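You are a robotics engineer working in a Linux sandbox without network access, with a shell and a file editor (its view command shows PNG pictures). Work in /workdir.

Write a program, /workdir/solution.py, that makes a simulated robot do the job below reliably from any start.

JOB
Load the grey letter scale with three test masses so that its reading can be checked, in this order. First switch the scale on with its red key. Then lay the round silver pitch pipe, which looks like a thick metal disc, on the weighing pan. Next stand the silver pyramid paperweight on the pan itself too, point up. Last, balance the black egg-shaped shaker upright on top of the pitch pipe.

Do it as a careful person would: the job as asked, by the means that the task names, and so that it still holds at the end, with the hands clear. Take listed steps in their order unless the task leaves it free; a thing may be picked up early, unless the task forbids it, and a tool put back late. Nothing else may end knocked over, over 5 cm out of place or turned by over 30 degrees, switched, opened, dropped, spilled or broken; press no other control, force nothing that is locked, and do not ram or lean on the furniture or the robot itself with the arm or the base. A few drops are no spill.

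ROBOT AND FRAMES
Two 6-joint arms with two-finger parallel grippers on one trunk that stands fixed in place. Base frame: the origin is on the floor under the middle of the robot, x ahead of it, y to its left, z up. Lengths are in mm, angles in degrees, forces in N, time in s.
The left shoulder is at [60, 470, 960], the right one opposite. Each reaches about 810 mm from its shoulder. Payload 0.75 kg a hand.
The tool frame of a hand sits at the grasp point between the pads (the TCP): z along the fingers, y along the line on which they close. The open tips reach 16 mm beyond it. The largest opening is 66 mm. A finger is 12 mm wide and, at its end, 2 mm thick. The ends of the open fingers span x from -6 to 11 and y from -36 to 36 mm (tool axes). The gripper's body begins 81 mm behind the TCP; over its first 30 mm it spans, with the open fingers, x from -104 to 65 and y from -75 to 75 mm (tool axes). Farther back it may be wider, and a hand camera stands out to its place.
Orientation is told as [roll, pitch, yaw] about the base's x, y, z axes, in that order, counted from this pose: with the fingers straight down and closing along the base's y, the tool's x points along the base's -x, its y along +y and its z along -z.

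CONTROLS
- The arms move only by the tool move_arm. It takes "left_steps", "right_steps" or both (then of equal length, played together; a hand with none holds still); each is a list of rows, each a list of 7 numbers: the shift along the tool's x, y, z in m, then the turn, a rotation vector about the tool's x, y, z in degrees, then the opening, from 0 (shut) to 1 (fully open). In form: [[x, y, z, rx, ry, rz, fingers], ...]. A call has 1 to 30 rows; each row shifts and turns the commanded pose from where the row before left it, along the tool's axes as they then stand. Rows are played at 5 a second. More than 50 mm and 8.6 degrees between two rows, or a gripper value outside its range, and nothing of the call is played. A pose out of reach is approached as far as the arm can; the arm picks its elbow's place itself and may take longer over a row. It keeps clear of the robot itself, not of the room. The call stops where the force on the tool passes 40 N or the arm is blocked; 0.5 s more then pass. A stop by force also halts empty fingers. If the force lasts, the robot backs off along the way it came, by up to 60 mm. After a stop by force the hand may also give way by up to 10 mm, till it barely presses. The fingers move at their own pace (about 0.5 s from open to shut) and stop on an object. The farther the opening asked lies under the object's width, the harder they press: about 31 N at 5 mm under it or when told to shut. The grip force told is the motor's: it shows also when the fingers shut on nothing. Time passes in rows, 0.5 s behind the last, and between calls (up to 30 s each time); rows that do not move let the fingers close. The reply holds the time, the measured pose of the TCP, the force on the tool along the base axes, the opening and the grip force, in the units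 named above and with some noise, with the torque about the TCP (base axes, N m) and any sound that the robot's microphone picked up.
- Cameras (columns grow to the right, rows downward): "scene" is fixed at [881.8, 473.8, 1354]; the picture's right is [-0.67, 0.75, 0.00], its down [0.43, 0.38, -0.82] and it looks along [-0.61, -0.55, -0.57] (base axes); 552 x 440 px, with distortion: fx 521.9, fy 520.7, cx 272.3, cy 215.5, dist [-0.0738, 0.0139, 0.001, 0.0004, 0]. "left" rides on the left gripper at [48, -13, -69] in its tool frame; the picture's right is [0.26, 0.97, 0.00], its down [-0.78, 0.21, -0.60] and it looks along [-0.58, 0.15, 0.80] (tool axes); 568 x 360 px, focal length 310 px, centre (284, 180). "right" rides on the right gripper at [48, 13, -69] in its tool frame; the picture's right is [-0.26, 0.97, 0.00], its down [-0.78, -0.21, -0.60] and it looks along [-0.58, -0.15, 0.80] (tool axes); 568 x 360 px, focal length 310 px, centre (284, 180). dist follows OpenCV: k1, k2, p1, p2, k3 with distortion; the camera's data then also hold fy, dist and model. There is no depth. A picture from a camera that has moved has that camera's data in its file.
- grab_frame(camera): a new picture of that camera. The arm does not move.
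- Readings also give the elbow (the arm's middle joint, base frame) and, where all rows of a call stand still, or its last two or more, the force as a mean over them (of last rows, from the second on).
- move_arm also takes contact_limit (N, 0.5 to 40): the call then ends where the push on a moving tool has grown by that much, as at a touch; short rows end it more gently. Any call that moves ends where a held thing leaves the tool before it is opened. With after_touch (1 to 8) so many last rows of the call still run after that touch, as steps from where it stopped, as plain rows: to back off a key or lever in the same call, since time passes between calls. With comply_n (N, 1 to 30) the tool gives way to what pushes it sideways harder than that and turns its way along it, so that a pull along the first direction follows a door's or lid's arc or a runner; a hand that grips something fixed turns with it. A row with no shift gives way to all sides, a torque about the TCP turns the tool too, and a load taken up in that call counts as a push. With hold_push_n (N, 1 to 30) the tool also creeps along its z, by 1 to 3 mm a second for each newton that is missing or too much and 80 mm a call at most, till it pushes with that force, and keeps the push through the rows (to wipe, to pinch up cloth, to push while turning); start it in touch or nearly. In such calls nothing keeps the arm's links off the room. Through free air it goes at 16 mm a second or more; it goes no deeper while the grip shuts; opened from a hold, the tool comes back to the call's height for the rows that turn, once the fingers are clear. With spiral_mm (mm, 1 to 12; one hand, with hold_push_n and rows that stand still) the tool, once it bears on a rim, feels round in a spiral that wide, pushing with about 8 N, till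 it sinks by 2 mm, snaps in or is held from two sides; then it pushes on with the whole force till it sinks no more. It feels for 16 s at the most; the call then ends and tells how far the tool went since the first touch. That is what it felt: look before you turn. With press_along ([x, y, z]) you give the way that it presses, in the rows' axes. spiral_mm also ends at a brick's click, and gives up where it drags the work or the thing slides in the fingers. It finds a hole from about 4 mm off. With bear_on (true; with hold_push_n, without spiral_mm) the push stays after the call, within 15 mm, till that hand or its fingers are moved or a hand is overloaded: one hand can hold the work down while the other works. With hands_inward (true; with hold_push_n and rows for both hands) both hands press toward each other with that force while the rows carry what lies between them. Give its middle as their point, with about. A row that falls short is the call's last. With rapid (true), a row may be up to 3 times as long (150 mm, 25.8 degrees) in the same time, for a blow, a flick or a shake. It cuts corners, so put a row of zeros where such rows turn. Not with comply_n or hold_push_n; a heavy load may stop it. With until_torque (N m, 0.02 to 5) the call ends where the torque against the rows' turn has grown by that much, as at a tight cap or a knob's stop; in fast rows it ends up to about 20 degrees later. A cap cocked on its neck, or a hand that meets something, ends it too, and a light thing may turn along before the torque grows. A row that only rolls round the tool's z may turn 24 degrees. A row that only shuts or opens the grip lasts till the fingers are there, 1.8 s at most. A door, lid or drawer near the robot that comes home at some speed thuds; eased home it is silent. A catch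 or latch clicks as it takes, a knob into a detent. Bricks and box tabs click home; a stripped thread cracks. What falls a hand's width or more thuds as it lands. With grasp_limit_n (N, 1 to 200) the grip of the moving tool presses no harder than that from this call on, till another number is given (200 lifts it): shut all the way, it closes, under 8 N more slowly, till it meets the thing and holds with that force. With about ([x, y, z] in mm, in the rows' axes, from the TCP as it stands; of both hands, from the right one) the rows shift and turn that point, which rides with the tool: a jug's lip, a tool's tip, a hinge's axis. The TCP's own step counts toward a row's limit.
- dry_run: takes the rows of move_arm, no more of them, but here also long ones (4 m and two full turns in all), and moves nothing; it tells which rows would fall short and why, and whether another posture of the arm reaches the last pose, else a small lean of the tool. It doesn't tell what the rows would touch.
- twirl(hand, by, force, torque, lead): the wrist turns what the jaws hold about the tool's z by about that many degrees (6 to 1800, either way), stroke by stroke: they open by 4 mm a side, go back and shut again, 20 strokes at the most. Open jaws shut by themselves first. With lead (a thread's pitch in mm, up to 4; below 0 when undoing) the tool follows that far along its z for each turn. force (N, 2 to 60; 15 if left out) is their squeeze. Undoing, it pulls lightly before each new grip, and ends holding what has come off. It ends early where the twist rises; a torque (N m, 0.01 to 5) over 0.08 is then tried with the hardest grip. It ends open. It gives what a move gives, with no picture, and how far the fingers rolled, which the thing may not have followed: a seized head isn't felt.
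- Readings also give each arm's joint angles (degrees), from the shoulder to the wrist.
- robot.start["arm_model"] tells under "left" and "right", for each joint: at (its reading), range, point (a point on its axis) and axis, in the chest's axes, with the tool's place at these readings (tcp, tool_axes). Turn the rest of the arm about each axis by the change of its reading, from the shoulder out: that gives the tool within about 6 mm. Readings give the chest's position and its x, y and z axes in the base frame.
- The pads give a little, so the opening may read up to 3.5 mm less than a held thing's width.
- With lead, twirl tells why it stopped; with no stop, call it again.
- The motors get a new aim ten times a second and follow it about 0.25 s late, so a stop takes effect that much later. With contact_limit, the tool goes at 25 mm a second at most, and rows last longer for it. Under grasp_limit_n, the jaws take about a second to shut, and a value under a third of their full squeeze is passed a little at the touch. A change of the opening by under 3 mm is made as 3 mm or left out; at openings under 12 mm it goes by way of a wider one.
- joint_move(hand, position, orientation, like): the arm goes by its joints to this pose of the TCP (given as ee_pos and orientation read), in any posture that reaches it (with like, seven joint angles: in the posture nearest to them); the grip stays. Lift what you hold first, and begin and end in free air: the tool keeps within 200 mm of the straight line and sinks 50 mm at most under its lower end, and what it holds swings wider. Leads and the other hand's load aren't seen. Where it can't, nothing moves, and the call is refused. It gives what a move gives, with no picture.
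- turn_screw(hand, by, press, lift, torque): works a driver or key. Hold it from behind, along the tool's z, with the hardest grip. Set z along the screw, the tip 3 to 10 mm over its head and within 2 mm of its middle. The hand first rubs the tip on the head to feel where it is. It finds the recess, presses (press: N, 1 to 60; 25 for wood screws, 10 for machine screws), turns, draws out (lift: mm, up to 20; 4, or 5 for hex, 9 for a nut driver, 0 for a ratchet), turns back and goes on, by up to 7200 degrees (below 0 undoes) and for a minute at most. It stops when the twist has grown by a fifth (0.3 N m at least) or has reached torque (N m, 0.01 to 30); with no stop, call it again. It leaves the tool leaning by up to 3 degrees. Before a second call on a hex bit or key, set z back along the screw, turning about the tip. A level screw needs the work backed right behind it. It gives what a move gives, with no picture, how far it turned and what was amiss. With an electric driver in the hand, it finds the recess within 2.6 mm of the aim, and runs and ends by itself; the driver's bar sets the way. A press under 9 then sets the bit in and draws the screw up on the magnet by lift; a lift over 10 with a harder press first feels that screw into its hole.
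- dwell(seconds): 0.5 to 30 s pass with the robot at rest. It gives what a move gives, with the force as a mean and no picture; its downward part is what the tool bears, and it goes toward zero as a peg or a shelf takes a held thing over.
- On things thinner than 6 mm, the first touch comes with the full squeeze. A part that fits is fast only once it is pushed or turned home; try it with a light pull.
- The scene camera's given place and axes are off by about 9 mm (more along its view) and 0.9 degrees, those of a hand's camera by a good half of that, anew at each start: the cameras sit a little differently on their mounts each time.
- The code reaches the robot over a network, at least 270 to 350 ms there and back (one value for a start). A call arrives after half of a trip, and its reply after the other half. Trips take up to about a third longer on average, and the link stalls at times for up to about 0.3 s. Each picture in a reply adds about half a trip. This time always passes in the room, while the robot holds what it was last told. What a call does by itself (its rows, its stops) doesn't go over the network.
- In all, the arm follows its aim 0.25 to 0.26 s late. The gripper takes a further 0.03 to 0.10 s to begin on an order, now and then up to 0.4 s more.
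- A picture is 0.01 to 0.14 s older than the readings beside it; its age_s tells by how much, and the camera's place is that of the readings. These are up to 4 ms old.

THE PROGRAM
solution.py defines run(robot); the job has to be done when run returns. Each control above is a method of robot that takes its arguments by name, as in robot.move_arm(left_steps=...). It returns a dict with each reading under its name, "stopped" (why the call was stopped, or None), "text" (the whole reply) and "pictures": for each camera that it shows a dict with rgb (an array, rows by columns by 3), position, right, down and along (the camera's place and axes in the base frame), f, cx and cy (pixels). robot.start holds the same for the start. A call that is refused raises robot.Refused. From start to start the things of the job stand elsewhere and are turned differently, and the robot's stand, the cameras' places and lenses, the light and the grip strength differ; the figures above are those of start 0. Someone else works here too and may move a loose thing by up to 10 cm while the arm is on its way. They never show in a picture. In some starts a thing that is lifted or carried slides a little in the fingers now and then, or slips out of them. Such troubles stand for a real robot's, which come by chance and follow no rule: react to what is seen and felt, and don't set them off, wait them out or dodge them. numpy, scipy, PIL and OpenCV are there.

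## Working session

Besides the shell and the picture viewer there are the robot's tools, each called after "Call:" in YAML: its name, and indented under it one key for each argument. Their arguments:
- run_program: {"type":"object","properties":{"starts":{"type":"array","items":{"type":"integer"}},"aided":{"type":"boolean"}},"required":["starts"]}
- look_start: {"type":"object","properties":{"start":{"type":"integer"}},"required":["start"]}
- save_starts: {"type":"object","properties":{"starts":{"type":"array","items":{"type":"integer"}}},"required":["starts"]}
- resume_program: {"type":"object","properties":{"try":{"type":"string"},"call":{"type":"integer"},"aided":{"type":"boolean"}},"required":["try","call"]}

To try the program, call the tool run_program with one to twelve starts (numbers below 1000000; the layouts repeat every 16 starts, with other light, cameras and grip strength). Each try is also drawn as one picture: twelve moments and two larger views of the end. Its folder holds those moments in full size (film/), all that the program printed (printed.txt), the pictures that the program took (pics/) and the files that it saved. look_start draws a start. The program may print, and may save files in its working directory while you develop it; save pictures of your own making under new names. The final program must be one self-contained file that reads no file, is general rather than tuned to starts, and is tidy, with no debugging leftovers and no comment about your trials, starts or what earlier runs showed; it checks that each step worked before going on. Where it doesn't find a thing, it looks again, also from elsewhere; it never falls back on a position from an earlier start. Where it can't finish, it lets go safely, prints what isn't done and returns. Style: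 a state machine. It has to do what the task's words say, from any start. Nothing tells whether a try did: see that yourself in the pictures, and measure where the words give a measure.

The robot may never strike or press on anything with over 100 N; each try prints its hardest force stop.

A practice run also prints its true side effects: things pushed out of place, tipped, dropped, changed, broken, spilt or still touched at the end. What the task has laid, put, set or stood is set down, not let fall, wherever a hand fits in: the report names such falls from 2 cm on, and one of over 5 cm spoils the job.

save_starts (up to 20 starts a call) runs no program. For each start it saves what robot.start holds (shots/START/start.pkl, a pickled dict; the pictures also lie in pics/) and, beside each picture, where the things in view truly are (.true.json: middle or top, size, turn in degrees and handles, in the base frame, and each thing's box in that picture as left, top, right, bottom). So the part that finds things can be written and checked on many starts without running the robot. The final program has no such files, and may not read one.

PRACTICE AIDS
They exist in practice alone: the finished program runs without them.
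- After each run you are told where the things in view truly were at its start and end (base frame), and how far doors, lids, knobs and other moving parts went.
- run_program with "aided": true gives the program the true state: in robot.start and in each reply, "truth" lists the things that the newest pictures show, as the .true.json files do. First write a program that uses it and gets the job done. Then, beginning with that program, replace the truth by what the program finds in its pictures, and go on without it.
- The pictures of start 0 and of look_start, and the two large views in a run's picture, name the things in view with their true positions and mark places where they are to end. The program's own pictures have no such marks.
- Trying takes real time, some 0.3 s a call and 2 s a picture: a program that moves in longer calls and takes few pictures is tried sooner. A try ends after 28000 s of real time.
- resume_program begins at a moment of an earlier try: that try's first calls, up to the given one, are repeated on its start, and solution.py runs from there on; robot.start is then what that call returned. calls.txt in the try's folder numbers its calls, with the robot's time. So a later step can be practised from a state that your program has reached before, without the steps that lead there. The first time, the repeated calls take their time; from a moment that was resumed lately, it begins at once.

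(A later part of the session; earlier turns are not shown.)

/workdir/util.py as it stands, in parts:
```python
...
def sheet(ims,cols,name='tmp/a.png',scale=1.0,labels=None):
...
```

Call:
run_program:
  starts: [63,64,65,66,67,68,69,70,71,72,73,74]

```text
start 63: the program ran to its end; ended at 228 s after 143 calls; force stops 0; side effects: none; picture: runs/028_start63/film.png
truly, at the start (base frame, mm): letter scale power key middle [470.0, 93.0, 830.0], slid to -0.0 (shut 0.0, open 3.0); pitch pipe middle [402.0, -19.0, 814.0], turned 145.0 degrees; letter scale weighing pan top [564.0, 55.0, 839.0], turned -132.0 degrees; pyramid paperweight middle [687.0, 136.0, 842.0], turned 32.0 degrees; tall hand shaker middle [460.0, 208.0, 841.0], turned 59.0 degrees; letter scale tare key middle [451.0, 73.0, 830.0], slid to -0.0 (shut 0.0, open 3.0); letter scale middle [546.0, 72.0, 817.0], turned -132.0 degrees; letter scale pan middle [564.0, 55.0, 837.0], slid to -0.0 (shut -1.0, open 6.0); paper shredder start key middle [282.0, -297.0, 688.0], slid to -0.0 (shut 0.0, open 3.0)
truly, at the end (base frame, mm): letter scale power key middle [471.0, 93.0, 830.0], slid to -0.0 (shut 0.0, open 3.0); pitch pipe middle [520.0, 36.0, 847.0], turned 154.0 degrees; letter scale weighing pan top [564.0, 55.0, 839.0], turned -133.0 degrees; pyramid paperweight middle [575.0, 105.0, 875.0], turned 32.0 degrees; tall hand shaker middle [522.0, 36.0, 889.0], turned 49.0 degrees; letter scale tare key middle [452.0, 73.0, 830.0], slid to -0.0 (shut 0.0, open 3.0); paper shredder power switch middle [235.0, -348.0, 691.0], turned to -0.0 degrees (shut 0.0, open 24.0); paper shredder start key middle [282.0, -297.0, 688.0], slid to -0.0 (shut 0.0, open 3.0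)
truly, parts that move: letter scale power key slides from 0 (shut) to 3 (open) mm: -0 at the start, -0 to 3 on the way, -0 at the end; letter scale tare key slides from 0 (shut) to 3 (open) mm: -0 at the start, -0 to -0 on the way, -0 at the end; letter scale pan slides from -1 (shut) to 6 (open) mm: -0 at the start, -0 to 3.3 on the way, 0.8 at the end; paper shredder start key slides from 0 (shut) to 3 (open) mm: -0 at the start, -0 to -0 on the way, -0 at the end; paper shredder power switch turns from 0 (shut) to 24 (open) degrees: -0 at the start, -0 to -0 on the way, -0 at the end; internet router pairing key slides from 0 (shut) to 3 (open) mm: -0 at the start, -0 to -0 on the way, -0 at the end; internet router power switch turns from 0 (shut) to 24 (open) degrees: 24 at the start, 24 to 24 on the way, 24 at the end; counter right top drawer slides from 0 (shut) to 360 (open) mm: 0 at the start, 0 to 0 on the way, 0 at the end
The scale is on and loaded.

start 64: the program ran to its end; ended at 222 s after 144 calls; force stops 0; side effects: none; picture: runs/028_start64/film.png
truly, at the start (base frame, mm): letter scale power key middle [452.0, 77.0, 825.0], slid to -0.0 (shut 0.0, open 3.0); pitch pipe middle [378.0, -20.0, 809.0], turned 40.0 degrees; letter scale weighing pan top [542.0, 30.0, 834.0], turned -138.0 degrees; pyramid paperweight middle [653.0, 121.0, 837.0], turned -161.0 degrees; tall hand shaker middle [509.0, 249.0, 835.0], turned -66.0 degrees; letter scale tare key middle [431.0, 59.0, 825.0], slid to -0.0 (shut 0.0, open 3.0); letter scale pan middle [542.0, 30.0, 832.0], slid to -0.0 (shut -1.0, open 6.0); letter scale middle [525.0, 49.0, 812.0], turned -138.0 degrees; paper shredder start key middle [227.0, -293.0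, 683.0], slid to -0.0 (shut 0.0, open 3.0)
truly, at the end (base frame, mm): letter scale power key middle [452.0, 77.0, 825.0], slid to -0.0 (shut 0.0, open 3.0); pitch pipe middle [496.0, 17.0, 841.0], turned 50.0 degrees; letter scale weighing pan top [542.0, 30.0, 833.0], turned -138.0 degrees; pyramid paperweight middle [556.0, 76.0, 869.0], turned -162.0 degrees; tall hand shaker middle [498.0, 18.0, 883.0], turned -85.0 degrees; letter scale tare key middle [431.0, 58.0, 825.0], slid to -0.0 (shut 0.0, open 3.0); paper shredder start key middle [227.0, -293.0, 683.0], slid to -0.0 (shut 0.0, open 3.0); paper shredder power switch middle [175.0, -340.0, 686.0], turned to -0.0 degrees (shut 0.0, open 24.0)
truly, parts that move: letter scale power key slides from 0 (shut) to 3 (open) mm: -0 at the start, -0 to 2 on the way, -0 at the end; letter scale tare key slides from 0 (shut) to 3 (open) mm: -0 at the start, -0 to -0 on the way, -0 at the end; letter scale pan slides from -1 (shut) to 6 (open) mm: -0 at the start, -0 to 2.2 on the way, 0.8 at the end; paper shredder start key slides from 0 (shut) to 3 (open) mm: -0 at the start, -0 to -0 on the way, -0 at the end; paper shredder power switch turns from 0 (shut) to 24 (open) degrees: -0 at the start, -0 to -0 on the way, -0 at the end; internet router pairing key slides from 0 (shut) to 3 (open) mm: -0 at the start, -0 to -0 on the way, -0 at the end; internet router power switch turns from 0 (shut) to 24 (open) degrees: 24 at the start, 24 to 24 on the way, 24 at the end; counter right top drawer slides from 0 (shut) to 360 (open) mm: 0 at the start, 0 to 0 on the way, 0 at the end
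The scale is on and loaded.

start 65: the program ran to its end; ended at 233 s after 144 calls; force stops 0; side effects: none; picture: runs/028_start65/film.png
truly, at the start (base frame, mm): letter scale power key middle [391.0, 128.0, 816.0], slid to -0.0 (shut 0.0, open 3.0); pitch pipe middle [375.0, -19.0, 800.0], turned 35.0 degrees; letter scale weighing pan top [482.0, 86.0, 825.0], turned -135.0 degrees; pyramid paperweight middle [666.0, 148.0, 828.0], turned -142.0 degrees; tall hand shaker middle [432.0, 300.0, 826.0], turned -85.0 degrees; letter scale tare key middle [371.0, 108.0, 816.0], slid to -0.0 (shut 0.0, open 3.0); letter scale pan middle [482.0, 86.0, 823.0], slid to -0.0 (shut -1.0, open 6.0); letter scale middle [465.0, 103.0, 803.0], turned -135.0 degrees; internet router pairing key middle [611.0, -57.0, 826.0], slid to -0.0 (shut 0.0, open 3.0); letter scale cord middle [586.0, -166.0, 809.0]; internet router power switch middle [635.0, -81.0, 829.0], turned to 24.0 degrees (shut 0.0, open 24.0); internet router right aerial middle [676.0, -144.0, 874.0], turned to 0.0 degrees (shut 0.0, open 80.0); letter scale plug middle [666.0, -268.0, 922.0], turned -135.0 degrees; internet router middle [691.0, -38.0, 808.0], turned -135.0 degrees; certificate middle [628.0, 308.0, 793.0], its own corners [[607.0, 435.0, 793.0], [501.0, 331.0, 793.0], [648.0, 182.0, 794.0], [754.0, 285.0, 793.0]], 100% lying open; paper shredder start key middle [185.0, -253.0, 674.0], slid to -0.0 (shut 0.0, open 3.0)
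truly, at the end (base frame, mm): letter scale power key middle [390.0, 128.0, 816.0], slid to -0.0 (shut 0.0, open 3.0); pitch pipe middle [438.0, 69.0, 833.0], turned 66.0 degrees; letter scale weighing pan top [482.0, 86.0, 825.0], turned -135.0 degrees; pyramid paperweight middle [512.0, 117.0, 861.0], turned -172.0 degrees; tall hand shaker middle [440.0, 68.0, 875.0], turned -106.0 degrees; work room light switch middle [532.0, -417.0, 1153.0], turned to 24.0 degrees (shut 0.0, open 24.0); letter scale tare key middle [371.0, 108.0, 816.0], slid to -0.0 (shut 0.0, open 3.0); paper shredder plug middle [425.0, -508.0, 852.0], turned -135.0 degrees; letter scale middle [465.0, 103.0, 803.0], turned -135.0 degrees; letter scale pan middle [482.0, 86.0, 823.0], slid to 0.8 (shut -1.0, open 6.0); paper shredder start key middle [185.0, -253.0, 674.0], slid to -0.0 (shut 0.0, open 3.0); paper shredder power switch middle [135.0, -303.0, 677.0], turned to -0.0 degrees (shut 0.0, open 24.0)
truly, parts that move: letter scale power key slides from 0 (shut) to 3 (open) mm: -0 at the start, -0 to 2.9 on the way, -0 at the end; letter scale tare key slides from 0 (shut) to 3 (open) mm: -0 at the start, -0 to -0 on the way, -0 at the end; letter scale pan slides from -1 (shut) to 6 (open) mm: -0 at the start, -0 to 3.3 on the way, 0.8 at the end; internet router pairing key slides from 0 (shut) to 3 (open) mm: -0 at the start, -0 to -0 on the way, -0 at the end; internet router power switch turns from 0 (shut) to 24 (open) degrees: 24 at the start, 24 to 24 on the way, 24 at the end; internet router right aerial turns from 0 (shut) to 80 (open) degrees: 0 at the start, 0 to 0 on the way, 0 at the end; paper shredder start key slides from 0 (shut) to 3 (open) mm: -0 at the start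, -0 to -0 on the way, -0 at the end; paper shredder feed lid turns from 0 (shut) to 95 (open) degrees: -0 at the start, -0 to -0 on the way, -0 at the end
The scale is on and loaded.

start 66: the program ran to its end; ended at 224 s after 141 calls; force stops 0; side effects: none; picture: runs/028_start66/film.png
truly, at the start (base frame, mm): letter scale power key middle [400.0, 130.0, 828.0], slid to -0.0 (shut 0.0, open 3.0); pitch pipe middle [350.0, 20.0, 812.0], turned 36.0 degrees; letter scale weighing pan top [496.0, 97.0, 837.0], turned -129.0 degrees; pyramid paperweight middle [584.0, 195.0, 840.0], turned -47.0 degrees; tall hand shaker middle [395.0, 268.0, 839.0], turned 170.0 degrees; letter scale tare key middle [382.0, 108.0, 828.0], slid to -0.0 (shut 0.0, open 3.0); letter scale pan middle [496.0, 97.0, 835.0], slid to -0.0 (shut -1.0, open 6.0); letter scale middle [476.0, 113.0, 815.0], turned -129.0 degrees; internet router pairing key middle [638.0, -32.0, 838.0], slid to -0.0 (shut 0.0, open 3.0); certificate middle [617.0, 334.0, 805.0], its own corners [[583.0, 458.0, 805.0], [489.0, 344.0, 805.0], [651.0, 210.0, 806.0], [745.0, 324.0, 805.0]], 100% lying open; letter scale cord middle [625.0, -142.0, 821.0]; internet router power switch middle [664.0, -53.0, 841.0], turned to 24.0 degrees (shut 0.0, open 24.0); internet router right aerial middle [712.0, -111.0, 886.0], turned to 0.0 degrees (shut 0.0, open 80.0); paper shredder start key middle [235.0, -271.0, 686.0], slid to -0.0 (shut 0.0, open 3.0); paper shredder feed lid middle [392.0, -321.0, 691.0], turned to -0.0 degrees (shut 0.0, open 95.0); internet router middle [716.0, -4.0, 820.0], turned -129.0 degrees
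truly, at the end (base frame, mm): letter scale power key middle [400.0, 130.0, 828.0], slid to -0.0 (shut 0.0, open 3.0); pitch pipe middle [452.0, 78.0, 845.0], turned 45.0 degrees; letter scale weighing pan top [496.0, 97.0, 837.0], turned -129.0 degrees; pyramid paperweight middle [503.0, 144.0, 873.0], turned -17.0 degrees; tall hand shaker middle [452.0, 78.0, 887.0], turned 160.0 degrees; letter scale tare key middle [382.0, 108.0, 828.0], slid to -0.0 (shut 0.0, open 3.0); paper shredder power switch middle [191.0, -325.0, 689.0], turned to -0.0 degrees (shut 0.0, open 24.0); paper shredder start key middle [235.0, -271.0, 686.0], slid to -0.0 (shut 0.0, open 3.0); letter scale middle [476.0, 113.0, 815.0], turned -129.0 degrees; letter scale pan middle [496.0, 97.0, 835.0], slid to 0.8 (shut -1.0, open 6.0); paper shredder plug middle [501.0, -499.0, 864.0], turned -129.0 degrees
truly, parts that move: letter scale power key slides from 0 (shut) to 3 (open) mm: -0 at the start, -0 to 2.9 on the way, -0 at the end; letter scale tare key slides from 0 (shut) to 3 (open) mm: -0 at the start, -0 to -0 on the way, -0 at the end; letter scale pan slides from -1 (shut) to 6 (open) mm: -0 at the start, -0 to 3.3 on the way, 0.8 at the end; internet router pairing key slides from 0 (shut) to 3 (open) mm: -0 at the start, -0 to -0 on the way, -0 at the end; internet router power switch turns from 0 (shut) to 24 (open) degrees: 24 at the start, 24 to 24 on the way, 24 at the end; internet router right aerial turns from 0 (shut) to 80 (open) degrees: 0 at the start, 0 to 0 on the way, 0 at the end; paper shredder start key slides from 0 (shut) to 3 (open) mm: -0 at the start, -0 to -0 on the way, -0 at the end; paper shredder feed lid turns from 0 (shut) to 95 (open) degrees: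 -0 at the start, -0 to -0 on the way, -0 at the end
The scale is on and loaded.

start 67: the program ran to its end; ended at 238 s after 150 calls; force stops 0; side effects: none; picture: runs/028_start67/film.png
truly, at the start (base frame, mm): letter scale power key middle [398.0, -363.0, 816.0], slid to -0.0 (shut 0.0, open 3.0); pitch pipe middle [291.0, -332.0, 800.0], turned -2.0 degrees; letter scale weighing pan top [430.0, -459.0, 825.0], turned 178.0 degrees; pyramid paperweight middle [577.0, -567.0, 828.0], turned 87.0 degrees; tall hand shaker middle [691.0, -276.0, 826.0], turned -2.0 degrees; letter scale tare key middle [370.0, -362.0, 816.0], slid to -0.0 (shut 0.0, open 3.0); letter scale pan middle [430.0, -459.0, 823.0], slid to -0.0 (shut -1.0, open 6.0); letter scale middle [431.0, -434.0, 803.0], turned 178.0 degrees; internet router pairing key middle [415.0, -650.0, 826.0], slid to -0.0 (shut 0.0, open 3.0); internet router power switch middle [414.0, -684.0, 829.0], turned to 24.0 degrees (shut 0.0, open 24.0); letter scale cord middle [319.0, -706.0, 809.0]; internet router middle [483.0, -695.0, 808.0], turned 178.0 degrees; internet router right aerial middle [396.0, -757.0, 874.0], turned to 0.0 degrees (shut 0.0, open 80.0); certificate middle [692.0, -411.0, 793.0], its own corners [[770.0, -309.0, 792.0], [622.0, -304.0, 793.0], [614.0, -514.0, 793.0], [762.0, -519.0, 793.0]], 100% lying open; internet router left aerial middle [566.0, -762.0, 874.0], turned to 0.0 degrees (shut 0.0, open 80.0); letter scale plug middle [299.0, -835.0, 922.0], turned 178.0 degrees
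truly, at the end (base frame, mm): letter scale power key middle [398.0, -362.0, 816.0], slid to -0.0 (shut 0.0, open 3.0); pitch pipe middle [391.0, -436.0, 832.0], turned -23.0 degrees; letter scale weighing pan top [430.0, -458.0, 824.0], turned 178.0 degrees; pyramid paperweight middle [472.0, -482.0, 860.0], turned 98.0 degrees; tall hand shaker middle [396.0, -436.0, 874.0], turned 16.0 degrees; letter scale tare key middle [370.0, -362.0, 816.0], slid to -0.0 (shut 0.0, open 3.0); letter scale pan middle [430.0, -458.0, 822.0], slid to 0.8 (shut -1.0, open 6.0); letter scale middle [431.0, -433.0, 803.0], turned 178.0 degrees; internet router pairing key middle [415.0, -650.0, 826.0], slid to -0.0 (shut 0.0, open 3.0); internet router power switch middle [414.0, -684.0, 829.0], turned to 24.0 degrees (shut 0.0, open 24.0); letter scale cord middle [319.0, -706.0, 809.0]; internet router right aerial middle [396.0, -757.0, 874.0], turned to 0.0 degrees (shut 0.0, open 80.0); letter scale plug middle [299.0, -835.0, 922.0], turned 178.0 degrees; internet router middle [483.0, -695.0, 808.0], turned 178.0 degrees
truly, parts that move: letter scale power key slides from 0 (shut) to 3 (open) mm: -0 at the start, -0 to 1.9 on the way, -0 at the end; letter scale tare key slides from 0 (shut) to 3 (open) mm: -0 at the start, -0 to -0 on the way, -0 at the end; letter scale pan slides from -1 (shut) to 6 (open) mm: -0 at the start, -0 to 3.7 on the way, 0.8 at the end; internet router pairing key slides from 0 (shut) to 3 (open) mm: -0 at the start, -0 to -0 on the way, -0 at the end; internet router power switch turns from 0 (shut) to 24 (open) degrees: 24 at the start, 24 to 24 on the way, 24 at the end; internet router right aerial turns from 0 (shut) to 80 (open) degrees: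 0 at the start, 0 to 0 on the way, 0 at the end; internet router left aerial turns from 0 (shut) to 80 (open) degrees: 0 at the start, 0 to 0 on the way, 0 at the end; counter right top drawer slides from 0 (shut) to 360 (open) mm: 0 at the start, 0 to 0 on the way, 0 at the end
The scale is on and loaded.

start 68: the program ran to its end; ended at 282 s after 185 calls; force stops 0; side effects: none; picture: runs/028_start68/film.png
truly, at the start (base frame, mm): letter scale power key middle [442.0, -247.0, 822.0], slid to -0.0 (shut 0.0, open 3.0); pitch pipe middle [357.0, -167.0, 806.0], turned 0.0 degrees; letter scale weighing pan top [472.0, -343.0, 831.0], turned 177.0 degrees; pyramid paperweight middle [619.0, -416.0, 834.0], turned -97.0 degrees; tall hand shaker middle [617.0, -289.0, 832.0], turned 44.0 degrees; internet router pairing key middle [451.0, -535.0, 832.0], slid to -0.0 (shut 0.0, open 3.0); internet router power switch middle [450.0, -568.0, 835.0], turned to 24.0 degrees (shut 0.0, open 24.0); letter scale pan middle [472.0, -343.0, 829.0], slid to -0.0 (shut -1.0, open 6.0); internet router right aerial middle [431.0, -641.0, 880.0], turned to 0.0 degrees (shut 0.0, open 80.0); letter scale cord middle [354.0, -588.0, 815.0]; letter scale middle [473.0, -318.0, 809.0], turned 177.0 degrees; letter scale plug middle [332.0, -717.0, 928.0], turned 177.0 degrees; letter scale tare key middle [414.0, -245.0, 822.0], slid to -0.0 (shut 0.0, open 3.0); internet router middle [519.0, -581.0, 814.0], turned 177.0 degrees; internet router left aerial middle [600.0, -650.0, 880.0], turned to 0.0 degrees (shut 0.0, open 80.0); internet router cord middle [603.0, -699.0, 820.0]
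truly, at the end (base frame, mm): letter scale power key middle [442.0, -247.0, 822.0], slid to -0.0 (shut 0.0, open 3.0); pitch pipe middle [431.0, -319.0, 839.0], turned -35.0 degrees; letter scale weighing pan top [472.0, -343.0, 831.0], turned 177.0 degrees; pyramid paperweight middle [521.0, -339.0, 867.0], turned -95.0 degrees; tall hand shaker middle [430.0, -319.0, 881.0], turned 58.0 degrees; letter scale plug middle [332.0, -717.0, 928.0], turned 177.0 degrees; internet router right aerial middle [431.0, -641.0, 880.0], turned to 0.0 degrees (shut 0.0, open 80.0); internet router pairing key middle [451.0, -535.0, 832.0], slid to -0.0 (shut 0.0, open 3.0); letter scale cord middle [354.0, -588.0, 815.0]; internet router power switch middle [450.0, -568.0, 835.0], turned to 24.0 degrees (shut 0.0, open 24.0); letter scale pan middle [472.0, -343.0, 829.0], slid to 0.8 (shut -1.0, open 6.0); letter scale tare key middle [414.0, -245.0, 822.0], slid to -0.0 (shut 0.0, open 3.0); letter scale middle [473.0, -318.0, 809.0], turned 177.0 degrees; internet router middle [519.0, -581.0, 814.0], turned 177.0 degrees; internet router left aerial middle [600.0, -650.0, 880.0], turned to 0.0 degrees (shut 0.0, open 80.0)
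truly, parts that move: letter scale power key slides from 0 (shut) to 3 (open) mm: -0 at the start, -0 to 2.3 on the way, -0 at the end; internet router pairing key slides from 0 (shut) to 3 (open) mm: -0 at the start, -0 to -0 on the way, -0 at the end; internet router power switch turns from 0 (shut) to 24 (open) degrees: 24 at the start, 24 to 24 on the way, 24 at the end; letter scale pan slides from -1 (shut) to 6 (open) mm: -0 at the start, -0 to 2.8 on the way, 0.8 at the end; internet router right aerial turns from 0 (shut) to 80 (open) degrees: 0 at the start, 0 to 0 on the way, 0 at the end; letter scale tare key slides from 0 (shut) to 3 (open) mm: -0 at the start, -0 to -0 on the way, -0 at the end; internet router left aerial turns from 0 (shut) to 80 (open) degrees: 0 at the start, 0 to 0 on the way, 0 at the end; counter right top drawer slides from 0 (shut) to 360 (open) mm: 0 at the start, 0 to 0 on the way, 0 at the end
Setback: the shaker does not stand in its place
The scale is on and loaded.

start 69: the program ran to its end; ended at 228 s after 141 calls; force stops 0; side effects: none; picture: runs/028_start69/film.png
truly, at the start (base frame, mm): letter scale power key middle [399.0, 153.0, 831.0], slid to -0.0 (shut 0.0, open 3.0); pitch pipe middle [318.0, 87.0, 815.0], turned 60.0 degrees; letter scale weighing pan top [493.0, 113.0, 840.0], turned -133.0 degrees; pyramid paperweight middle [547.0, 245.0, 843.0], turned -125.0 degrees; tall hand shaker middle [472.0, 322.0, 841.0], turned -134.0 degrees; letter scale tare key middle [380.0, 132.0, 831.0], slid to -0.0 (shut 0.0, open 3.0); letter scale pan middle [493.0, 113.0, 838.0], slid to -0.0 (shut -1.0, open 6.0); letter scale middle [474.0, 130.0, 818.0], turned -133.0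 degrees; internet router pairing key middle [625.0, -26.0, 841.0], slid to -0.0 (shut 0.0, open 3.0); letter scale cord middle [603.0, -135.0, 823.0]; internet router power switch middle [649.0, -49.0, 844.0], turned to 24.0 degrees (shut 0.0, open 24.0); internet router right aerial middle [693.0, -111.0, 889.0], turned to 0.0 degrees (shut 0.0, open 80.0); internet router middle [705.0, -5.0, 823.0], turned -133.0 degrees; paper shredder start key middle [205.0, -235.0, 689.0], slid to -0.0 (shut 0.0, open 3.0); paper shredder feed lid middle [358.0, -297.0, 693.0], turned to -0.0 degrees (shut 0.0, open 95.0); certificate middle [631.0, 339.0, 807.0], its own corners [[607.0, 466.0, 807.0], [504.0, 359.0, 807.0], [656.0, 213.0, 808.0], [758.0, 320.0, 807.0]], 100% lying open
truly, at the end (base frame, mm): letter scale power key middle [400.0, 152.0, 831.0], slid to -0.0 (shut 0.0, open 3.0); pitch pipe middle [447.0, 96.0, 847.0], turned 107.0 degrees; letter scale weighing pan top [493.0, 113.0, 839.0], turned -133.0 degrees; pyramid paperweight middle [503.0, 157.0, 875.0], turned -167.0 degrees; tall hand shaker middle [446.0, 95.0, 889.0], turned -155.0 degrees; letter scale tare key middle [380.0, 132.0, 831.0], slid to -0.0 (shut 0.0, open 3.0); paper shredder plug middle [453.0, -483.0, 867.0], turned -133.0 degrees; letter scale middle [475.0, 130.0, 818.0], turned -133.0 degrees; letter scale pan middle [493.0, 113.0, 837.0], slid to 0.8 (shut -1.0, open 6.0); paper shredder power switch middle [157.0, -286.0, 692.0], turned to -0.0 degrees (shut 0.0, open 24.0); paper shredder start key middle [205.0, -235.0, 689.0], slid to -0.0 (shut 0.0, open 3.0); paper shredder feed lid middle [358.0, -297.0, 693.0], turned to -0.0 degrees (shut 0.0, open 95.0)
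truly, parts that move: letter scale power key slides from 0 (shut) to 3 (open) mm: -0 at the start, -0 to 2.9 on the way, -0 at the end; letter scale tare key slides from 0 (shut) to 3 (open) mm: -0 at the start, -0 to -0 on the way, -0 at the end; letter scale pan slides from -1 (shut) to 6 (open) mm: -0 at the start, -0 to 3.8 on the way, 0.8 at the end; internet router pairing key slides from 0 (shut) to 3 (open) mm: -0 at the start, -0 to -0 on the way, -0 at the end; internet router power switch turns from 0 (shut) to 24 (open) degrees: 24 at the start, 24 to 24 on the way, 24 at the end; internet router right aerial turns from 0 (shut) to 80 (open) degrees: 0 at the start, 0 to 0 on the way, 0 at the end; paper shredder start key slides from 0 (shut) to 3 (open) mm: -0 at the start, -0 to -0 on the way, -0 at the end; paper shredder feed lid turns from 0 (shut) to 95 (open) degrees: -0 at the start, -0 to -0 on the way, -0 at the end
The scale is on and loaded.

start 70: the program ran to its end; ended at 229 s after 147 calls; force stops 0; side effects: none; picture: runs/028_start70/film.png
truly, at the start (base frame, mm): letter scale power key middle [470.0, 47.0, 818.0], slid to -0.0 (shut 0.0, open 3.0); pitch pipe middle [318.0, 20.0, 802.0], turned -138.0 degrees; letter scale weighing pan top [560.0, 1.0, 827.0], turned -137.0 degrees; pyramid paperweight middle [655.0, 94.0, 830.0], turned -133.0 degrees; tall hand shaker middle [492.0, 180.0, 828.0], turned -106.0 degrees; letter scale tare key middle [450.0, 28.0, 818.0], slid to -0.0 (shut 0.0, open 3.0); letter scale pan middle [560.0, 1.0, 825.0], slid to -0.0 (shut -1.0, open 6.0); letter scale middle [543.0, 19.0, 805.0], turned -137.0 degrees; internet router pairing key middle [684.0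, -146.0, 828.0], slid to -0.0 (shut 0.0, open 3.0); letter scale cord middle [656.0, -253.0, 810.0]; internet router power switch middle [707.0, -170.0, 831.0], turned to 24.0 degrees (shut 0.0, open 24.0); paper shredder start key middle [252.0, -328.0, 676.0], slid to -0.0 (shut 0.0, open 3.0); internet router right aerial middle [747.0, -235.0, 876.0], turned to 0.0 degrees (shut 0.0, open 80.0); paper shredder feed lid middle [401.0, -399.0, 680.0], turned to -0.0 degrees (shut 0.0, open 95.0)
truly, at the end (base frame, mm): letter scale power key middle [470.0, 47.0, 818.0], slid to -0.0 (shut 0.0, open 3.0); pitch pipe middle [516.0, -13.0, 834.0], turned -138.0 degrees; letter scale weighing pan top [560.0, 1.0, 826.0], turned -137.0 degrees; pyramid paperweight middle [575.0, 48.0, 862.0], turned -143.0 degrees; tall hand shaker middle [518.0, -14.0, 876.0], turned -96.0 degrees; paper shredder start key middle [252.0, -328.0, 676.0], slid to -0.0 (shut 0.0, open 3.0); paper shredder power switch middle [201.0, -376.0, 679.0], turned to -0.0 degrees (shut 0.0, open 24.0)
truly, parts that move: letter scale power key slides from 0 (shut) to 3 (open) mm: -0 at the start, -0 to 2.4 on the way, -0 at the end; letter scale tare key slides from 0 (shut) to 3 (open) mm: -0 at the start, -0 to -0 on the way, -0 at the end; letter scale pan slides from -1 (shut) to 6 (open) mm: -0 at the start, -0 to 2.1 on the way, 0.8 at the end; internet router pairing key slides from 0 (shut) to 3 (open) mm: -0 at the start, -0 to -0 on the way, -0 at the end; internet router power switch turns from 0 (shut) to 24 (open) degrees: 24 at the start, 24 to 24 on the way, 24 at the end; paper shredder start key slides from 0 (shut) to 3 (open) mm: -0 at the start, -0 to -0 on the way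, -0 at the end; internet router right aerial turns from 0 (shut) to 80 (open) degrees: 0 at the start, 0 to 0 on the way, 0 at the end; paper shredder feed lid turns from 0 (shut) to 95 (open) degrees: -0 at the start, -0 to -0 on the way, -0 at the end
The scale is on and loaded.

start 71: the program ran to its end; ended at 224 s after 140 calls; force stops 0; side effects: none; picture: runs/028_start71/film.png
truly, at the start (base frame, mm): letter scale power key middle [383.0, -213.0, 824.0], slid to -0.0 (shut 0.0, open 3.0); pitch pipe middle [278.0, -223.0, 808.0], turned -19.0 degrees; letter scale weighing pan top [416.0, -308.0, 833.0], turned 179.0 degrees; pyramid paperweight middle [558.0, -408.0, 836.0], turned -56.0 degrees; tall hand shaker middle [549.0, -138.0, 834.0], turned 89.0 degrees; letter scale pan middle [416.0, -308.0, 831.0], slid to -0.0 (shut -1.0, open 6.0); letter scale middle [416.0, -283.0, 811.0], turned 179.0 degrees; internet router pairing key middle [401.0, -500.0, 834.0], slid to -0.0 (shut 0.0, open 3.0); letter scale tare key middle [355.0, -212.0, 824.0], slid to -0.0 (shut 0.0, open 3.0); internet router power switch middle [400.0, -533.0, 837.0], turned to 24.0 degrees (shut 0.0, open 24.0); letter scale cord middle [305.0, -557.0, 817.0]; internet router right aerial middle [383.0, -607.0, 882.0], turned to 0.0 degrees (shut 0.0, open 80.0); internet router middle [470.0, -545.0, 816.0], turned 179.0 degrees; certificate middle [677.0, -260.0, 801.0], its own corners [[754.0, -157.0, 801.0], [606.0, -152.0, 801.0], [599.0, -362.0, 802.0], [747.0, -367.0, 801.0]], 100% lying open; paper shredder feed lid middle [21.0, -483.0, 687.0], turned to -0.0 degrees (shut 0.0, open 95.0)
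truly, at the end (base frame, mm): letter scale power key middle [383.0, -212.0, 824.0], slid to -0.0 (shut 0.0, open 3.0); pitch pipe middle [374.0, -285.0, 841.0], turned -18.0 degrees; letter scale weighing pan top [415.0, -308.0, 833.0], turned 179.0 degrees; pyramid paperweight middle [456.0, -332.0, 869.0], turned -55.0 degrees; tall hand shaker middle [375.0, -285.0, 883.0], turned 89.0 degrees; letter scale pan middle [415.0, -308.0, 831.0], slid to 0.8 (shut -1.0, open 6.0); letter scale tare key middle [355.0, -211.0, 824.0], slid to -0.0 (shut 0.0, open 3.0); internet router pairing key middle [401.0, -500.0, 834.0], slid to -0.0 (shut 0.0, open 3.0); letter scale middle [416.0, -283.0, 811.0], turned 179.0 degrees; internet router power switch middle [400.0, -533.0, 837.0], turned to 24.0 degrees (shut 0.0, open 24.0); internet router right aerial middle [383.0, -607.0, 882.0], turned to 0.0 degrees (shut 0.0, open 80.0); letter scale cord middle [305.0, -556.0, 817.0]; internet router middle [470.0, -545.0, 816.0], turned 179.0 degrees; internet router left aerial middle [553.0, -611.0, 882.0], turned to 0.0 degrees (shut 0.0, open 80.0); book middle [398.0, -536.0, 1512.0], turned 178.0 degrees
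truly, parts that move: letter scale power key slides from 0 (shut) to 3 (open) mm: -0 at the start, -0 to 3 on the way, -0 at the end; letter scale pan slides from -1 (shut) to 6 (open) mm: -0 at the start, -0 to 2.7 on the way, 0.8 at the end; internet router pairing key slides from 0 (shut) to 3 (open) mm: -0 at the start, -0 to -0 on the way, -0 at the end; letter scale tare key slides from 0 (shut) to 3 (open) mm: -0 at the start, -0 to -0 on the way, -0 at the end; internet router power switch turns from 0 (shut) to 24 (open) degrees: 24 at the start, 24 to 24 on the way, 24 at the end; internet router right aerial turns from 0 (shut) to 80 (open) degrees: 0 at the start, 0 to 0 on the way, 0 at the end; paper shredder feed lid turns from 0 (shut) to 95 (open) degrees: -0 at the start, -0 to -0 on the way, -0 at the end; counter right top drawer slides from 0 (shut) to 360 (open) mm: 0 at the start, 0 to 0 on the way, 0 at the end
The scale is on and loaded.

start 72: the program ran to its end; ended at 225 s after 142 calls; force stops 0; side effects: none; picture: runs/028_start72/film.png
truly, at the start (base frame, mm): letter scale power key middle [409.0, 112.0, 822.0], slid to -0.0 (shut 0.0, open 3.0); pitch pipe middle [396.0, -24.0, 806.0], turned 122.0 degrees; letter scale weighing pan top [502.0, 73.0, 831.0], turned -133.0 degrees; pyramid paperweight middle [623.0, 159.0, 834.0], turned -115.0 degrees; tall hand shaker middle [551.0, 209.0, 832.0], turned 69.0 degrees; letter scale tare key middle [390.0, 91.0, 822.0], slid to -0.0 (shut 0.0, open 3.0); letter scale pan middle [502.0, 73.0, 829.0], slid to -0.0 (shut -1.0, open 6.0); letter scale middle [484.0, 90.0, 809.0], turned -133.0 degrees; internet router pairing key middle [636.0,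 -65.0, 832.0], slid to -0.0 (shut 0.0, open 3.0); letter scale cord middle [615.0, -174.0, 815.0]; internet router power switch middle [661.0, -88.0, 835.0], turned to 24.0 degrees (shut 0.0, open 24.0); certificate middle [639.0, 301.0, 799.0], its own corners [[613.0, 427.0, 799.0], [511.0, 319.0, 799.0], [664.0, 175.0, 800.0], [766.0, 283.0, 799.0]], 100% lying open; internet router right aerial middle [705.0, -149.0, 880.0], turned to 0.0 degrees (shut 0.0, open 80.0); letter scale plug middle [699.0, -273.0, 928.0], turned -133.0 degrees; paper shredder start key middle [218.0, -277.0, 680.0], slid to -0.0 (shut 0.0, open 3.0); paper shredder feed lid middle [372.0, -338.0, 685.0], turned to -0.0 degrees (shut 0.0, open 95.0)
truly, at the end (base frame, mm): letter scale power key middle [409.0, 112.0, 822.0], slid to -0.0 (shut 0.0, open 3.0); pitch pipe middle [458.0, 55.0, 839.0], turned 170.0 degrees; letter scale weighing pan top [502.0, 73.0, 831.0], turned -133.0 degrees; pyramid paperweight middle [513.0, 120.0, 867.0], turned -175.0 degrees; tall hand shaker middle [458.0, 55.0, 881.0], turned -2.0 degrees; letter scale tare key middle [390.0, 91.0, 822.0], slid to -0.0 (shut 0.0, open 3.0); paper shredder start key middle [218.0, -277.0, 680.0], slid to -0.0 (shut 0.0, open 3.0); paper shredder power switch middle [170.0, -328.0, 683.0], turned to -0.0 degrees (shut 0.0, open 24.0); paper shredder plug middle [468.0, -523.0, 858.0], turned -133.0 degrees; letter scale middle [484.0, 90.0, 809.0], turned -133.0 degrees
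truly, parts that move: letter scale power key slides from 0 (shut) to 3 (open) mm: -0 at the start, -0 to 2.7 on the way, -0 at the end; letter scale tare key slides from 0 (shut) to 3 (open) mm: -0 at the start, -0 to -0 on the way, -0 at the end; letter scale pan slides from -1 (shut) to 6 (open) mm: -0 at the start, -0 to 1.9 on the way, 0.8 at the end; internet router pairing key slides from 0 (shut) to 3 (open) mm: -0 at the start, -0 to -0 on the way, -0 at the end; internet router power switch turns from 0 (shut) to 24 (open) degrees: 24 at the start, 24 to 24 on the way, 24 at the end; internet router right aerial turns from 0 (shut) to 80 (open) degrees: 0 at the start, 0 to 0 on the way, 0 at the end; paper shredder start key slides from 0 (shut) to 3 (open) mm: -0 at the start, -0 to -0 on the way, -0 at the end; paper shredder feed lid turns from 0 (shut) to 95 (open) degrees: -0 at the start, -0 to -0 on the way, -0 at the end
The scale is on and loaded.

start 73: the program ran to its end; ended at 228 s after 141 calls; force stops 0; side effects: none; picture: runs/028_start73/film.png
truly, at the start (base frame, mm): letter scale power key middle [392.0, 140.0, 828.0], slid to -0.0 (shut 0.0, open 3.0); pitch pipe middle [326.0, 46.0, 812.0], turned 58.0 degrees; letter scale weighing pan top [487.0, 105.0, 837.0], turned -130.0 degrees; pyramid paperweight middle [522.0, 252.0, 840.0], turned 26.0 degrees; tall hand shaker middle [439.0, 323.0, 838.0], turned -88.0 degrees; letter scale tare key middle [374.0, 118.0, 828.0], slid to -0.0 (shut 0.0, open 3.0); letter scale pan middle [487.0, 105.0, 835.0], slid to -0.0 (shut -1.0, open 6.0); letter scale middle [468.0, 121.0, 815.0], turned -130.0 degrees; internet router pairing key middle [627.0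, -26.0, 838.0], slid to -0.0 (shut 0.0, open 3.0); letter scale cord middle [612.0, -136.0, 821.0]; internet router power switch middle [653.0, -47.0, 841.0], turned to 24.0 degrees (shut 0.0, open 24.0); internet router right aerial middle [700.0, -107.0, 886.0], turned to 0.0 degrees (shut 0.0, open 80.0); certificate middle [612.0, 340.0, 805.0], its own corners [[581.0, 464.0, 804.0], [484.0, 352.0, 805.0], [644.0, 215.0, 805.0], [740.0, 328.0, 805.0]], 100% lying open; paper shredder start key middle [220.0, -258.0, 686.0], slid to -0.0 (shut 0.0, open 3.0); letter scale plug middle [700.0, -231.0, 934.0], turned -130.0 degrees; paper shredder feed lid middle [376.0, -311.0, 691.0], turned to -0.0 degrees (shut 0.0, open 95.0)
truly, at the end (base frame, mm): letter scale power key middle [392.0, 140.0, 828.0], slid to -0.0 (shut 0.0, open 3.0); pitch pipe middle [443.0, 87.0, 844.0], turned 89.0 degrees; letter scale weighing pan top [487.0, 106.0, 836.0], turned -130.0 degrees; pyramid paperweight middle [496.0, 152.0, 872.0], turned -14.0 degrees; tall hand shaker middle [443.0, 87.0, 886.0], turned -108.0 degrees; letter scale tare key middle [374.0, 119.0, 828.0], slid to -0.0 (shut 0.0, open 3.0); paper shredder start key middle [220.0, -258.0, 686.0], slid to -0.0 (shut 0.0, open 3.0); paper shredder plug middle [481.0, -491.0, 864.0], turned -130.0 degrees; letter scale middle [468.0, 122.0, 815.0], turned -130.0 degrees; letter scale pan middle [487.0, 106.0, 834.0], slid to 0.8 (shut -1.0, open 6.0)
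truly, parts that move: letter scale power key slides from 0 (shut) to 3 (open) mm: -0 at the start, -0 to 2.9 on the way, -0 at the end; letter scale tare key slides from 0 (shut) to 3 (open) mm: -0 at the start, -0 to -0 on the way, -0 at the end; letter scale pan slides from -1 (shut) to 6 (open) mm: -0 at the start, -0 to 2.5 on the way, 0.8 at the end; internet router pairing key slides from 0 (shut) to 3 (open) mm: -0 at the start, -0 to -0 on the way, -0 at the end; internet router power switch turns from 0 (shut) to 24 (open) degrees: 24 at the start, 24 to 24 on the way, 24 at the end; internet router right aerial turns from 0 (shut) to 80 (open) degrees: 0 at the start, 0 to 0 on the way, 0 at the end; paper shredder start key slides from 0 (shut) to 3 (open) mm: -0 at the start, -0 to -0 on the way, -0 at the end; paper shredder feed lid turns from 0 (shut) to 95 (open) degrees: -0 at the start, -0 to -0 on the way, -0 at the end
The scale is on and loaded.

start 74: the program ran to its end; ended at 235 s after 151 calls; force stops 0; side effects: none; picture: runs/028_start74/film.png
truly, at the start (base frame, mm): letter scale power key middle [464.0, 117.0, 826.0], slid to -0.0 (shut 0.0, open 3.0); pitch pipe middle [416.0, 3.0, 810.0], turned 59.0 degrees; letter scale weighing pan top [555.0, 73.0, 835.0], turned -136.0 degrees; pyramid paperweight middle [664.0, 166.0, 838.0], turned 117.0 degrees; tall hand shaker middle [579.0, 256.0, 836.0], turned -13.0 degrees; letter scale tare key middle [444.0, 97.0, 826.0], slid to -0.0 (shut 0.0, open 3.0); letter scale pan middle [555.0, 73.0, 833.0], slid to -0.0 (shut -1.0, open 6.0); letter scale middle [538.0, 91.0, 813.0], turned -136.0 degrees; internet router pairing key middle [682.0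, -71.0, 836.0], slid to -0.0 (shut 0.0, open 3.0); letter scale cord middle [656.0, -179.0, 818.0]; paper shredder start key middle [255.0, -263.0, 684.0], slid to -0.0 (shut 0.0, open 3.0); internet router power switch middle [706.0, -95.0, 839.0], turned to 24.0 degrees (shut 0.0, open 24.0); paper shredder feed lid middle [405.0, -331.0, 688.0], turned to -0.0 degrees (shut 0.0, open 95.0); internet router right aerial middle [747.0, -158.0, 884.0], turned to 0.0 degrees (shut 0.0, open 80.0); paper shredder power switch middle [204.0, -311.0, 687.0], turned to -0.0 degrees (shut 0.0, open 24.0)
truly, at the end (base frame, mm): letter scale power key middle [463.0, 117.0, 826.0], slid to -0.0 (shut 0.0, open 3.0); pitch pipe middle [510.0, 58.0, 842.0], turned 29.0 degrees; letter scale weighing pan top [555.0, 73.0, 834.0], turned -136.0 degrees; pyramid paperweight middle [568.0, 117.0, 870.0], turned 87.0 degrees; tall hand shaker middle [511.0, 56.0, 884.0], turned -34.0 degrees; letter scale tare key middle [443.0, 97.0, 826.0], slid to -0.0 (shut 0.0, open 3.0); paper shredder power switch middle [204.0, -311.0, 687.0], turned to -0.0 degrees (shut 0.0, open 24.0); paper shredder start key middle [255.0, -263.0, 684.0], slid to -0.0 (shut 0.0, open 3.0); paper shredder plug middle [492.0, -520.0, 862.0], turned -136.0 degrees
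truly, parts that move: letter scale power key slides from 0 (shut) to 3 (open) mm: -0 at the start, -0 to 2.9 on the way, -0 at the end; letter scale tare key slides from 0 (shut) to 3 (open) mm: -0 at the start, -0 to -0 on the way, -0 at the end; letter scale pan slides from -1 (shut) to 6 (open) mm: -0 at the start, -0 to 2.5 on the way, 0.8 at the end; internet router pairing key slides from 0 (shut) to 3 (open) mm: -0 at the start, -0 to -0 on the way, -0 at the end; paper shredder start key slides from 0 (shut) to 3 (open) mm: -0 at the start, -0 to -0 on the way, -0 at the end; internet router power switch turns from 0 (shut) to 24 (open) degrees: 24 at the start, 24 to 24 on the way, 24 at the end; paper shredder feed lid turns from 0 (shut) to 95 (open) degrees: -0 at the start, -0 to -0 on the way, -0 at the end; internet router right aerial turns from 0 (shut) to 80 (open) degrees: 0 at the start, 0 to 0 on the way, 0 at the end
Setback: the pitch pipe is not where it was
The scale is on and loaded.
```

View /workdir/runs/028_start68/film.png

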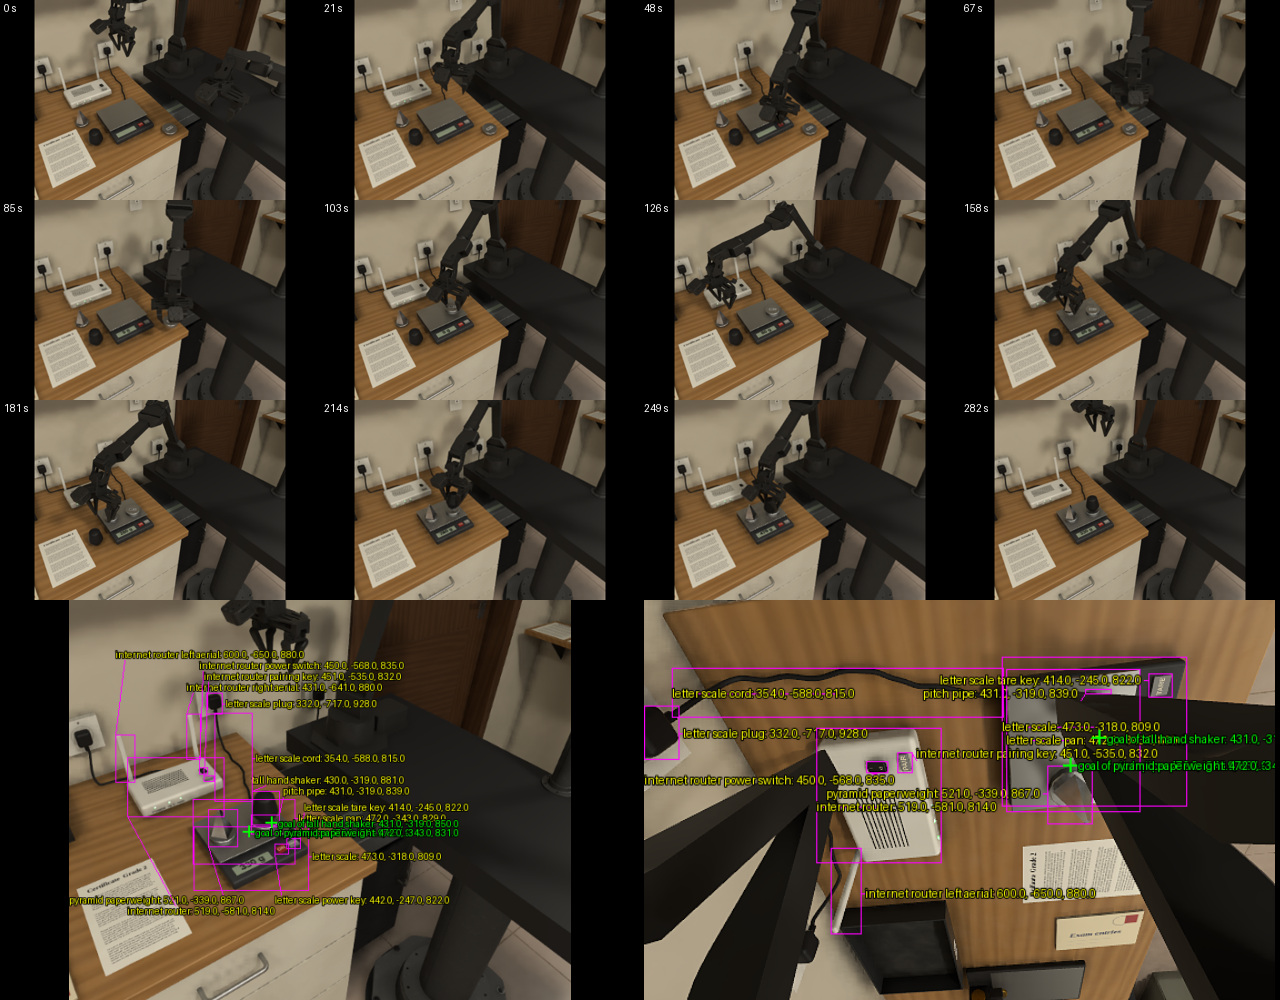

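```bash
cd /workdir && ls runs/028_start68 runs/028_start68/pics | tr '\n' ' ' | cut -c1-3500; echo; sed -n 110,190p runs/028_start68/calls.txt | cut -c1-140; cat views.py
```

```text
runs/028_start68: calls.txt film film.png pics printed.txt solution.py  runs/028_start68/pics: 000_left.json 000_left.png 000_right.json 000_right.png 000_scene.json 000_scene.png 006_scene.json 006_scene.png 008_right.json 008_right.png 011_right.json 011_right.png 013_right.json 013_right.png 016_right.json 016_right.png 018_right.json 018_right.png 021_scene.json 021_scene.png 024_right.json 024_right.png 026_right.json 026_right.png 037_right.json 037_right.png 040_scene.json 040_scene.png 041_right.json 041_right.png 043_right.json 043_right.png 046_right.json 046_right.png 048_right.json 048_right.png 054_right.json 054_right.png 058_right.json 058_right.png 060_right.json 060_right.png 063_right.json 063_right.png 065_right.json 065_right.png 067_right.json 067_right.png 070_right.json 070_right.png 072_right.json 072_right.png 075_right.json 075_right.png 076_scene.json 076_scene.png 077_right.json 077_right.png 088_right.json 088_right.png 092_scene.json 092_scene.png 093_right.json 093_right.png 096_right.json 096_right.png 099_right.json 099_right.png 107_right.json 107_right.png 112_right.json 112_right.png 114_right.json 114_right.png 116_right.json 116_right.png 118_right.json 118_right.png 121_right.json 121_right.png 122_scene.json 122_scene.png 123_right.json 123_right.png 133_right.json 133_right.png 136_right.json 136_right.png 138_scene.json 138_scene.png 139_right.json 139_right.png 141_right.json 141_right.png 143_right.json 143_right.png 147_right.json 147_right.png 151_right.json 151_right.png 153_right.json 153_right.png 156_right.json 156_right.png 158_right.json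 158_right.png 160_right.json 160_right.png 162_right.json 162_right.png 164_right.json 164_right.png 167_right.json 167_right.png 168_scene.json 168_scene.png 169_right.json 169_right.png 179_right.json 179_right.png 182_scene.json 182_scene.png 183_right.json 183_right.png 185_right.json 185_right.png 187_right.json 187_right.png 189_right.json 189_right.png 193_right.json 193_right.png 196_right.json 196_right.png 197_scene.json 197_scene.png 198_right.json 198_right.png 208_right.json 208_right.png 210_right.json 210_right.png 212_right.json 212_right.png 214_right.json 214_right.png 

110 174.2 s grab_frame
111 177.1 s move_arm
112 177.4 s grab_frame
113 181.2 s move_arm
114 181.5 s grab_frame
115 182.1 s grab_frame
116 184.5 s move_arm
117 184.8 s grab_frame
118 186.8 s move_arm
119 187.2 s grab_frame
120 189.8 s move_arm
121 191.6 s move_arm
122 191.9 s grab_frame
123 194.3 s move_arm
124 195.8 s move_arm
125 197.2 s move_arm
126 197.5 s grab_frame
127 199.6 s move_arm
128 199.9 s grab_frame
129 201.9 s move_arm
130 202.2 s grab_frame
131 204.2 s move_arm
132 204.6 s grab_frame
133 206.6 s move_arm
134 206.9 s grab_frame
135 208.9 s move_arm
136 209.2 s grab_frame
137 211.2 s move_arm
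138 211.6 s grab_frame
139 213.6 s move_arm
140 213.8 s grab_frame
141 214.3 s grab_frame
142 214.7 s grab_frame
143 217.4 s move_arm
144 219.0 s move_arm
145 220.6 s move_arm
146 222.2 s move_arm
147 223.2 s move_arm
148 225.9 s move_arm
149 228.7 s move_arm
150 230.2 s move_arm
151 230.5 s grab_frame
152 232.3 s move_arm
153 235.2 s move_arm
154 235.5 s grab_frame
155 236.5 s grab_frame
156 239.4 s move_arm
157 239.7 s grab_frame
158 241.9 s move_arm
159 242.2 s grab_frame
160 243.8 s move_arm
161 244.1 s grab_frame
162 246.8 s move_arm
163 248.6 s move_arm
164 248.9 s grab_frame
165 251.0 s move_arm
166 252.4 s move_arm
167 252.7 s grab_frame
168 253.2 s grab_frame
169 253.7 s grab_frame
170 256.3 s move_arm
171 257.9 s move_arm
172 259.6 s move_arm
173 261.2 s move_arm
174 262.3 s move_arm
175 265.1 s move_arm
176 268.0 s move_arm
177 269.4 s move_arm
178 269.7 s grab_frame
179 272.5 s move_arm
180 272.8 s grab_frame
181 275.6 s move_arm
182 275.9 s grab_frame
183 278.4 s move_arm
184 278.7 s grab_frame
185 282.1 s move_arm
# usage: views.py run firstcall lastcall [cols] [scale]
import sys
from util import *
d=load(sys.argv[1]); a,b=int(sys.argv[2]),int(sys.argv[3])
V=[v for v in d['views'] if a<=v['call']<=b]
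g=lambda im:(255*(im/255.)**.7)
sheet([g(v['pic']['rgb']) for v in V],int(sys.argv[4]) if len(sys.argv)>4 else 3,scale=float(sys.argv[5]) if len(sys.argv)>5 else .8,labels=['%d %s'%(v['call'],v['by'][1]) for v in V])
```

```bash
cd /workdir && cat > tmp/k.py <<'E'
import glob,os,numpy as np
from PIL import Image
from util import *
names=['133_right','136_right','138_scene','164_right','167_right','168_scene','169_right','179_right','183_right','196_right','208_right','214_right']
import cv2
ims=[]
for n in names:
    im=np.array(Image.open(f'runs/028_start68/pics/{n}.png').convert('RGB'))
    if 'scene' in n: im=cv2.resize(im[170:350,80:364],(568,360))
    ims.append(255*(im/255.)**.7)
sheet(ims,3,scale=.8,labels=names)
E
OMP_NUM_THREADS=1 python3 - < tmp/k.py
```

```text
(no output)
```

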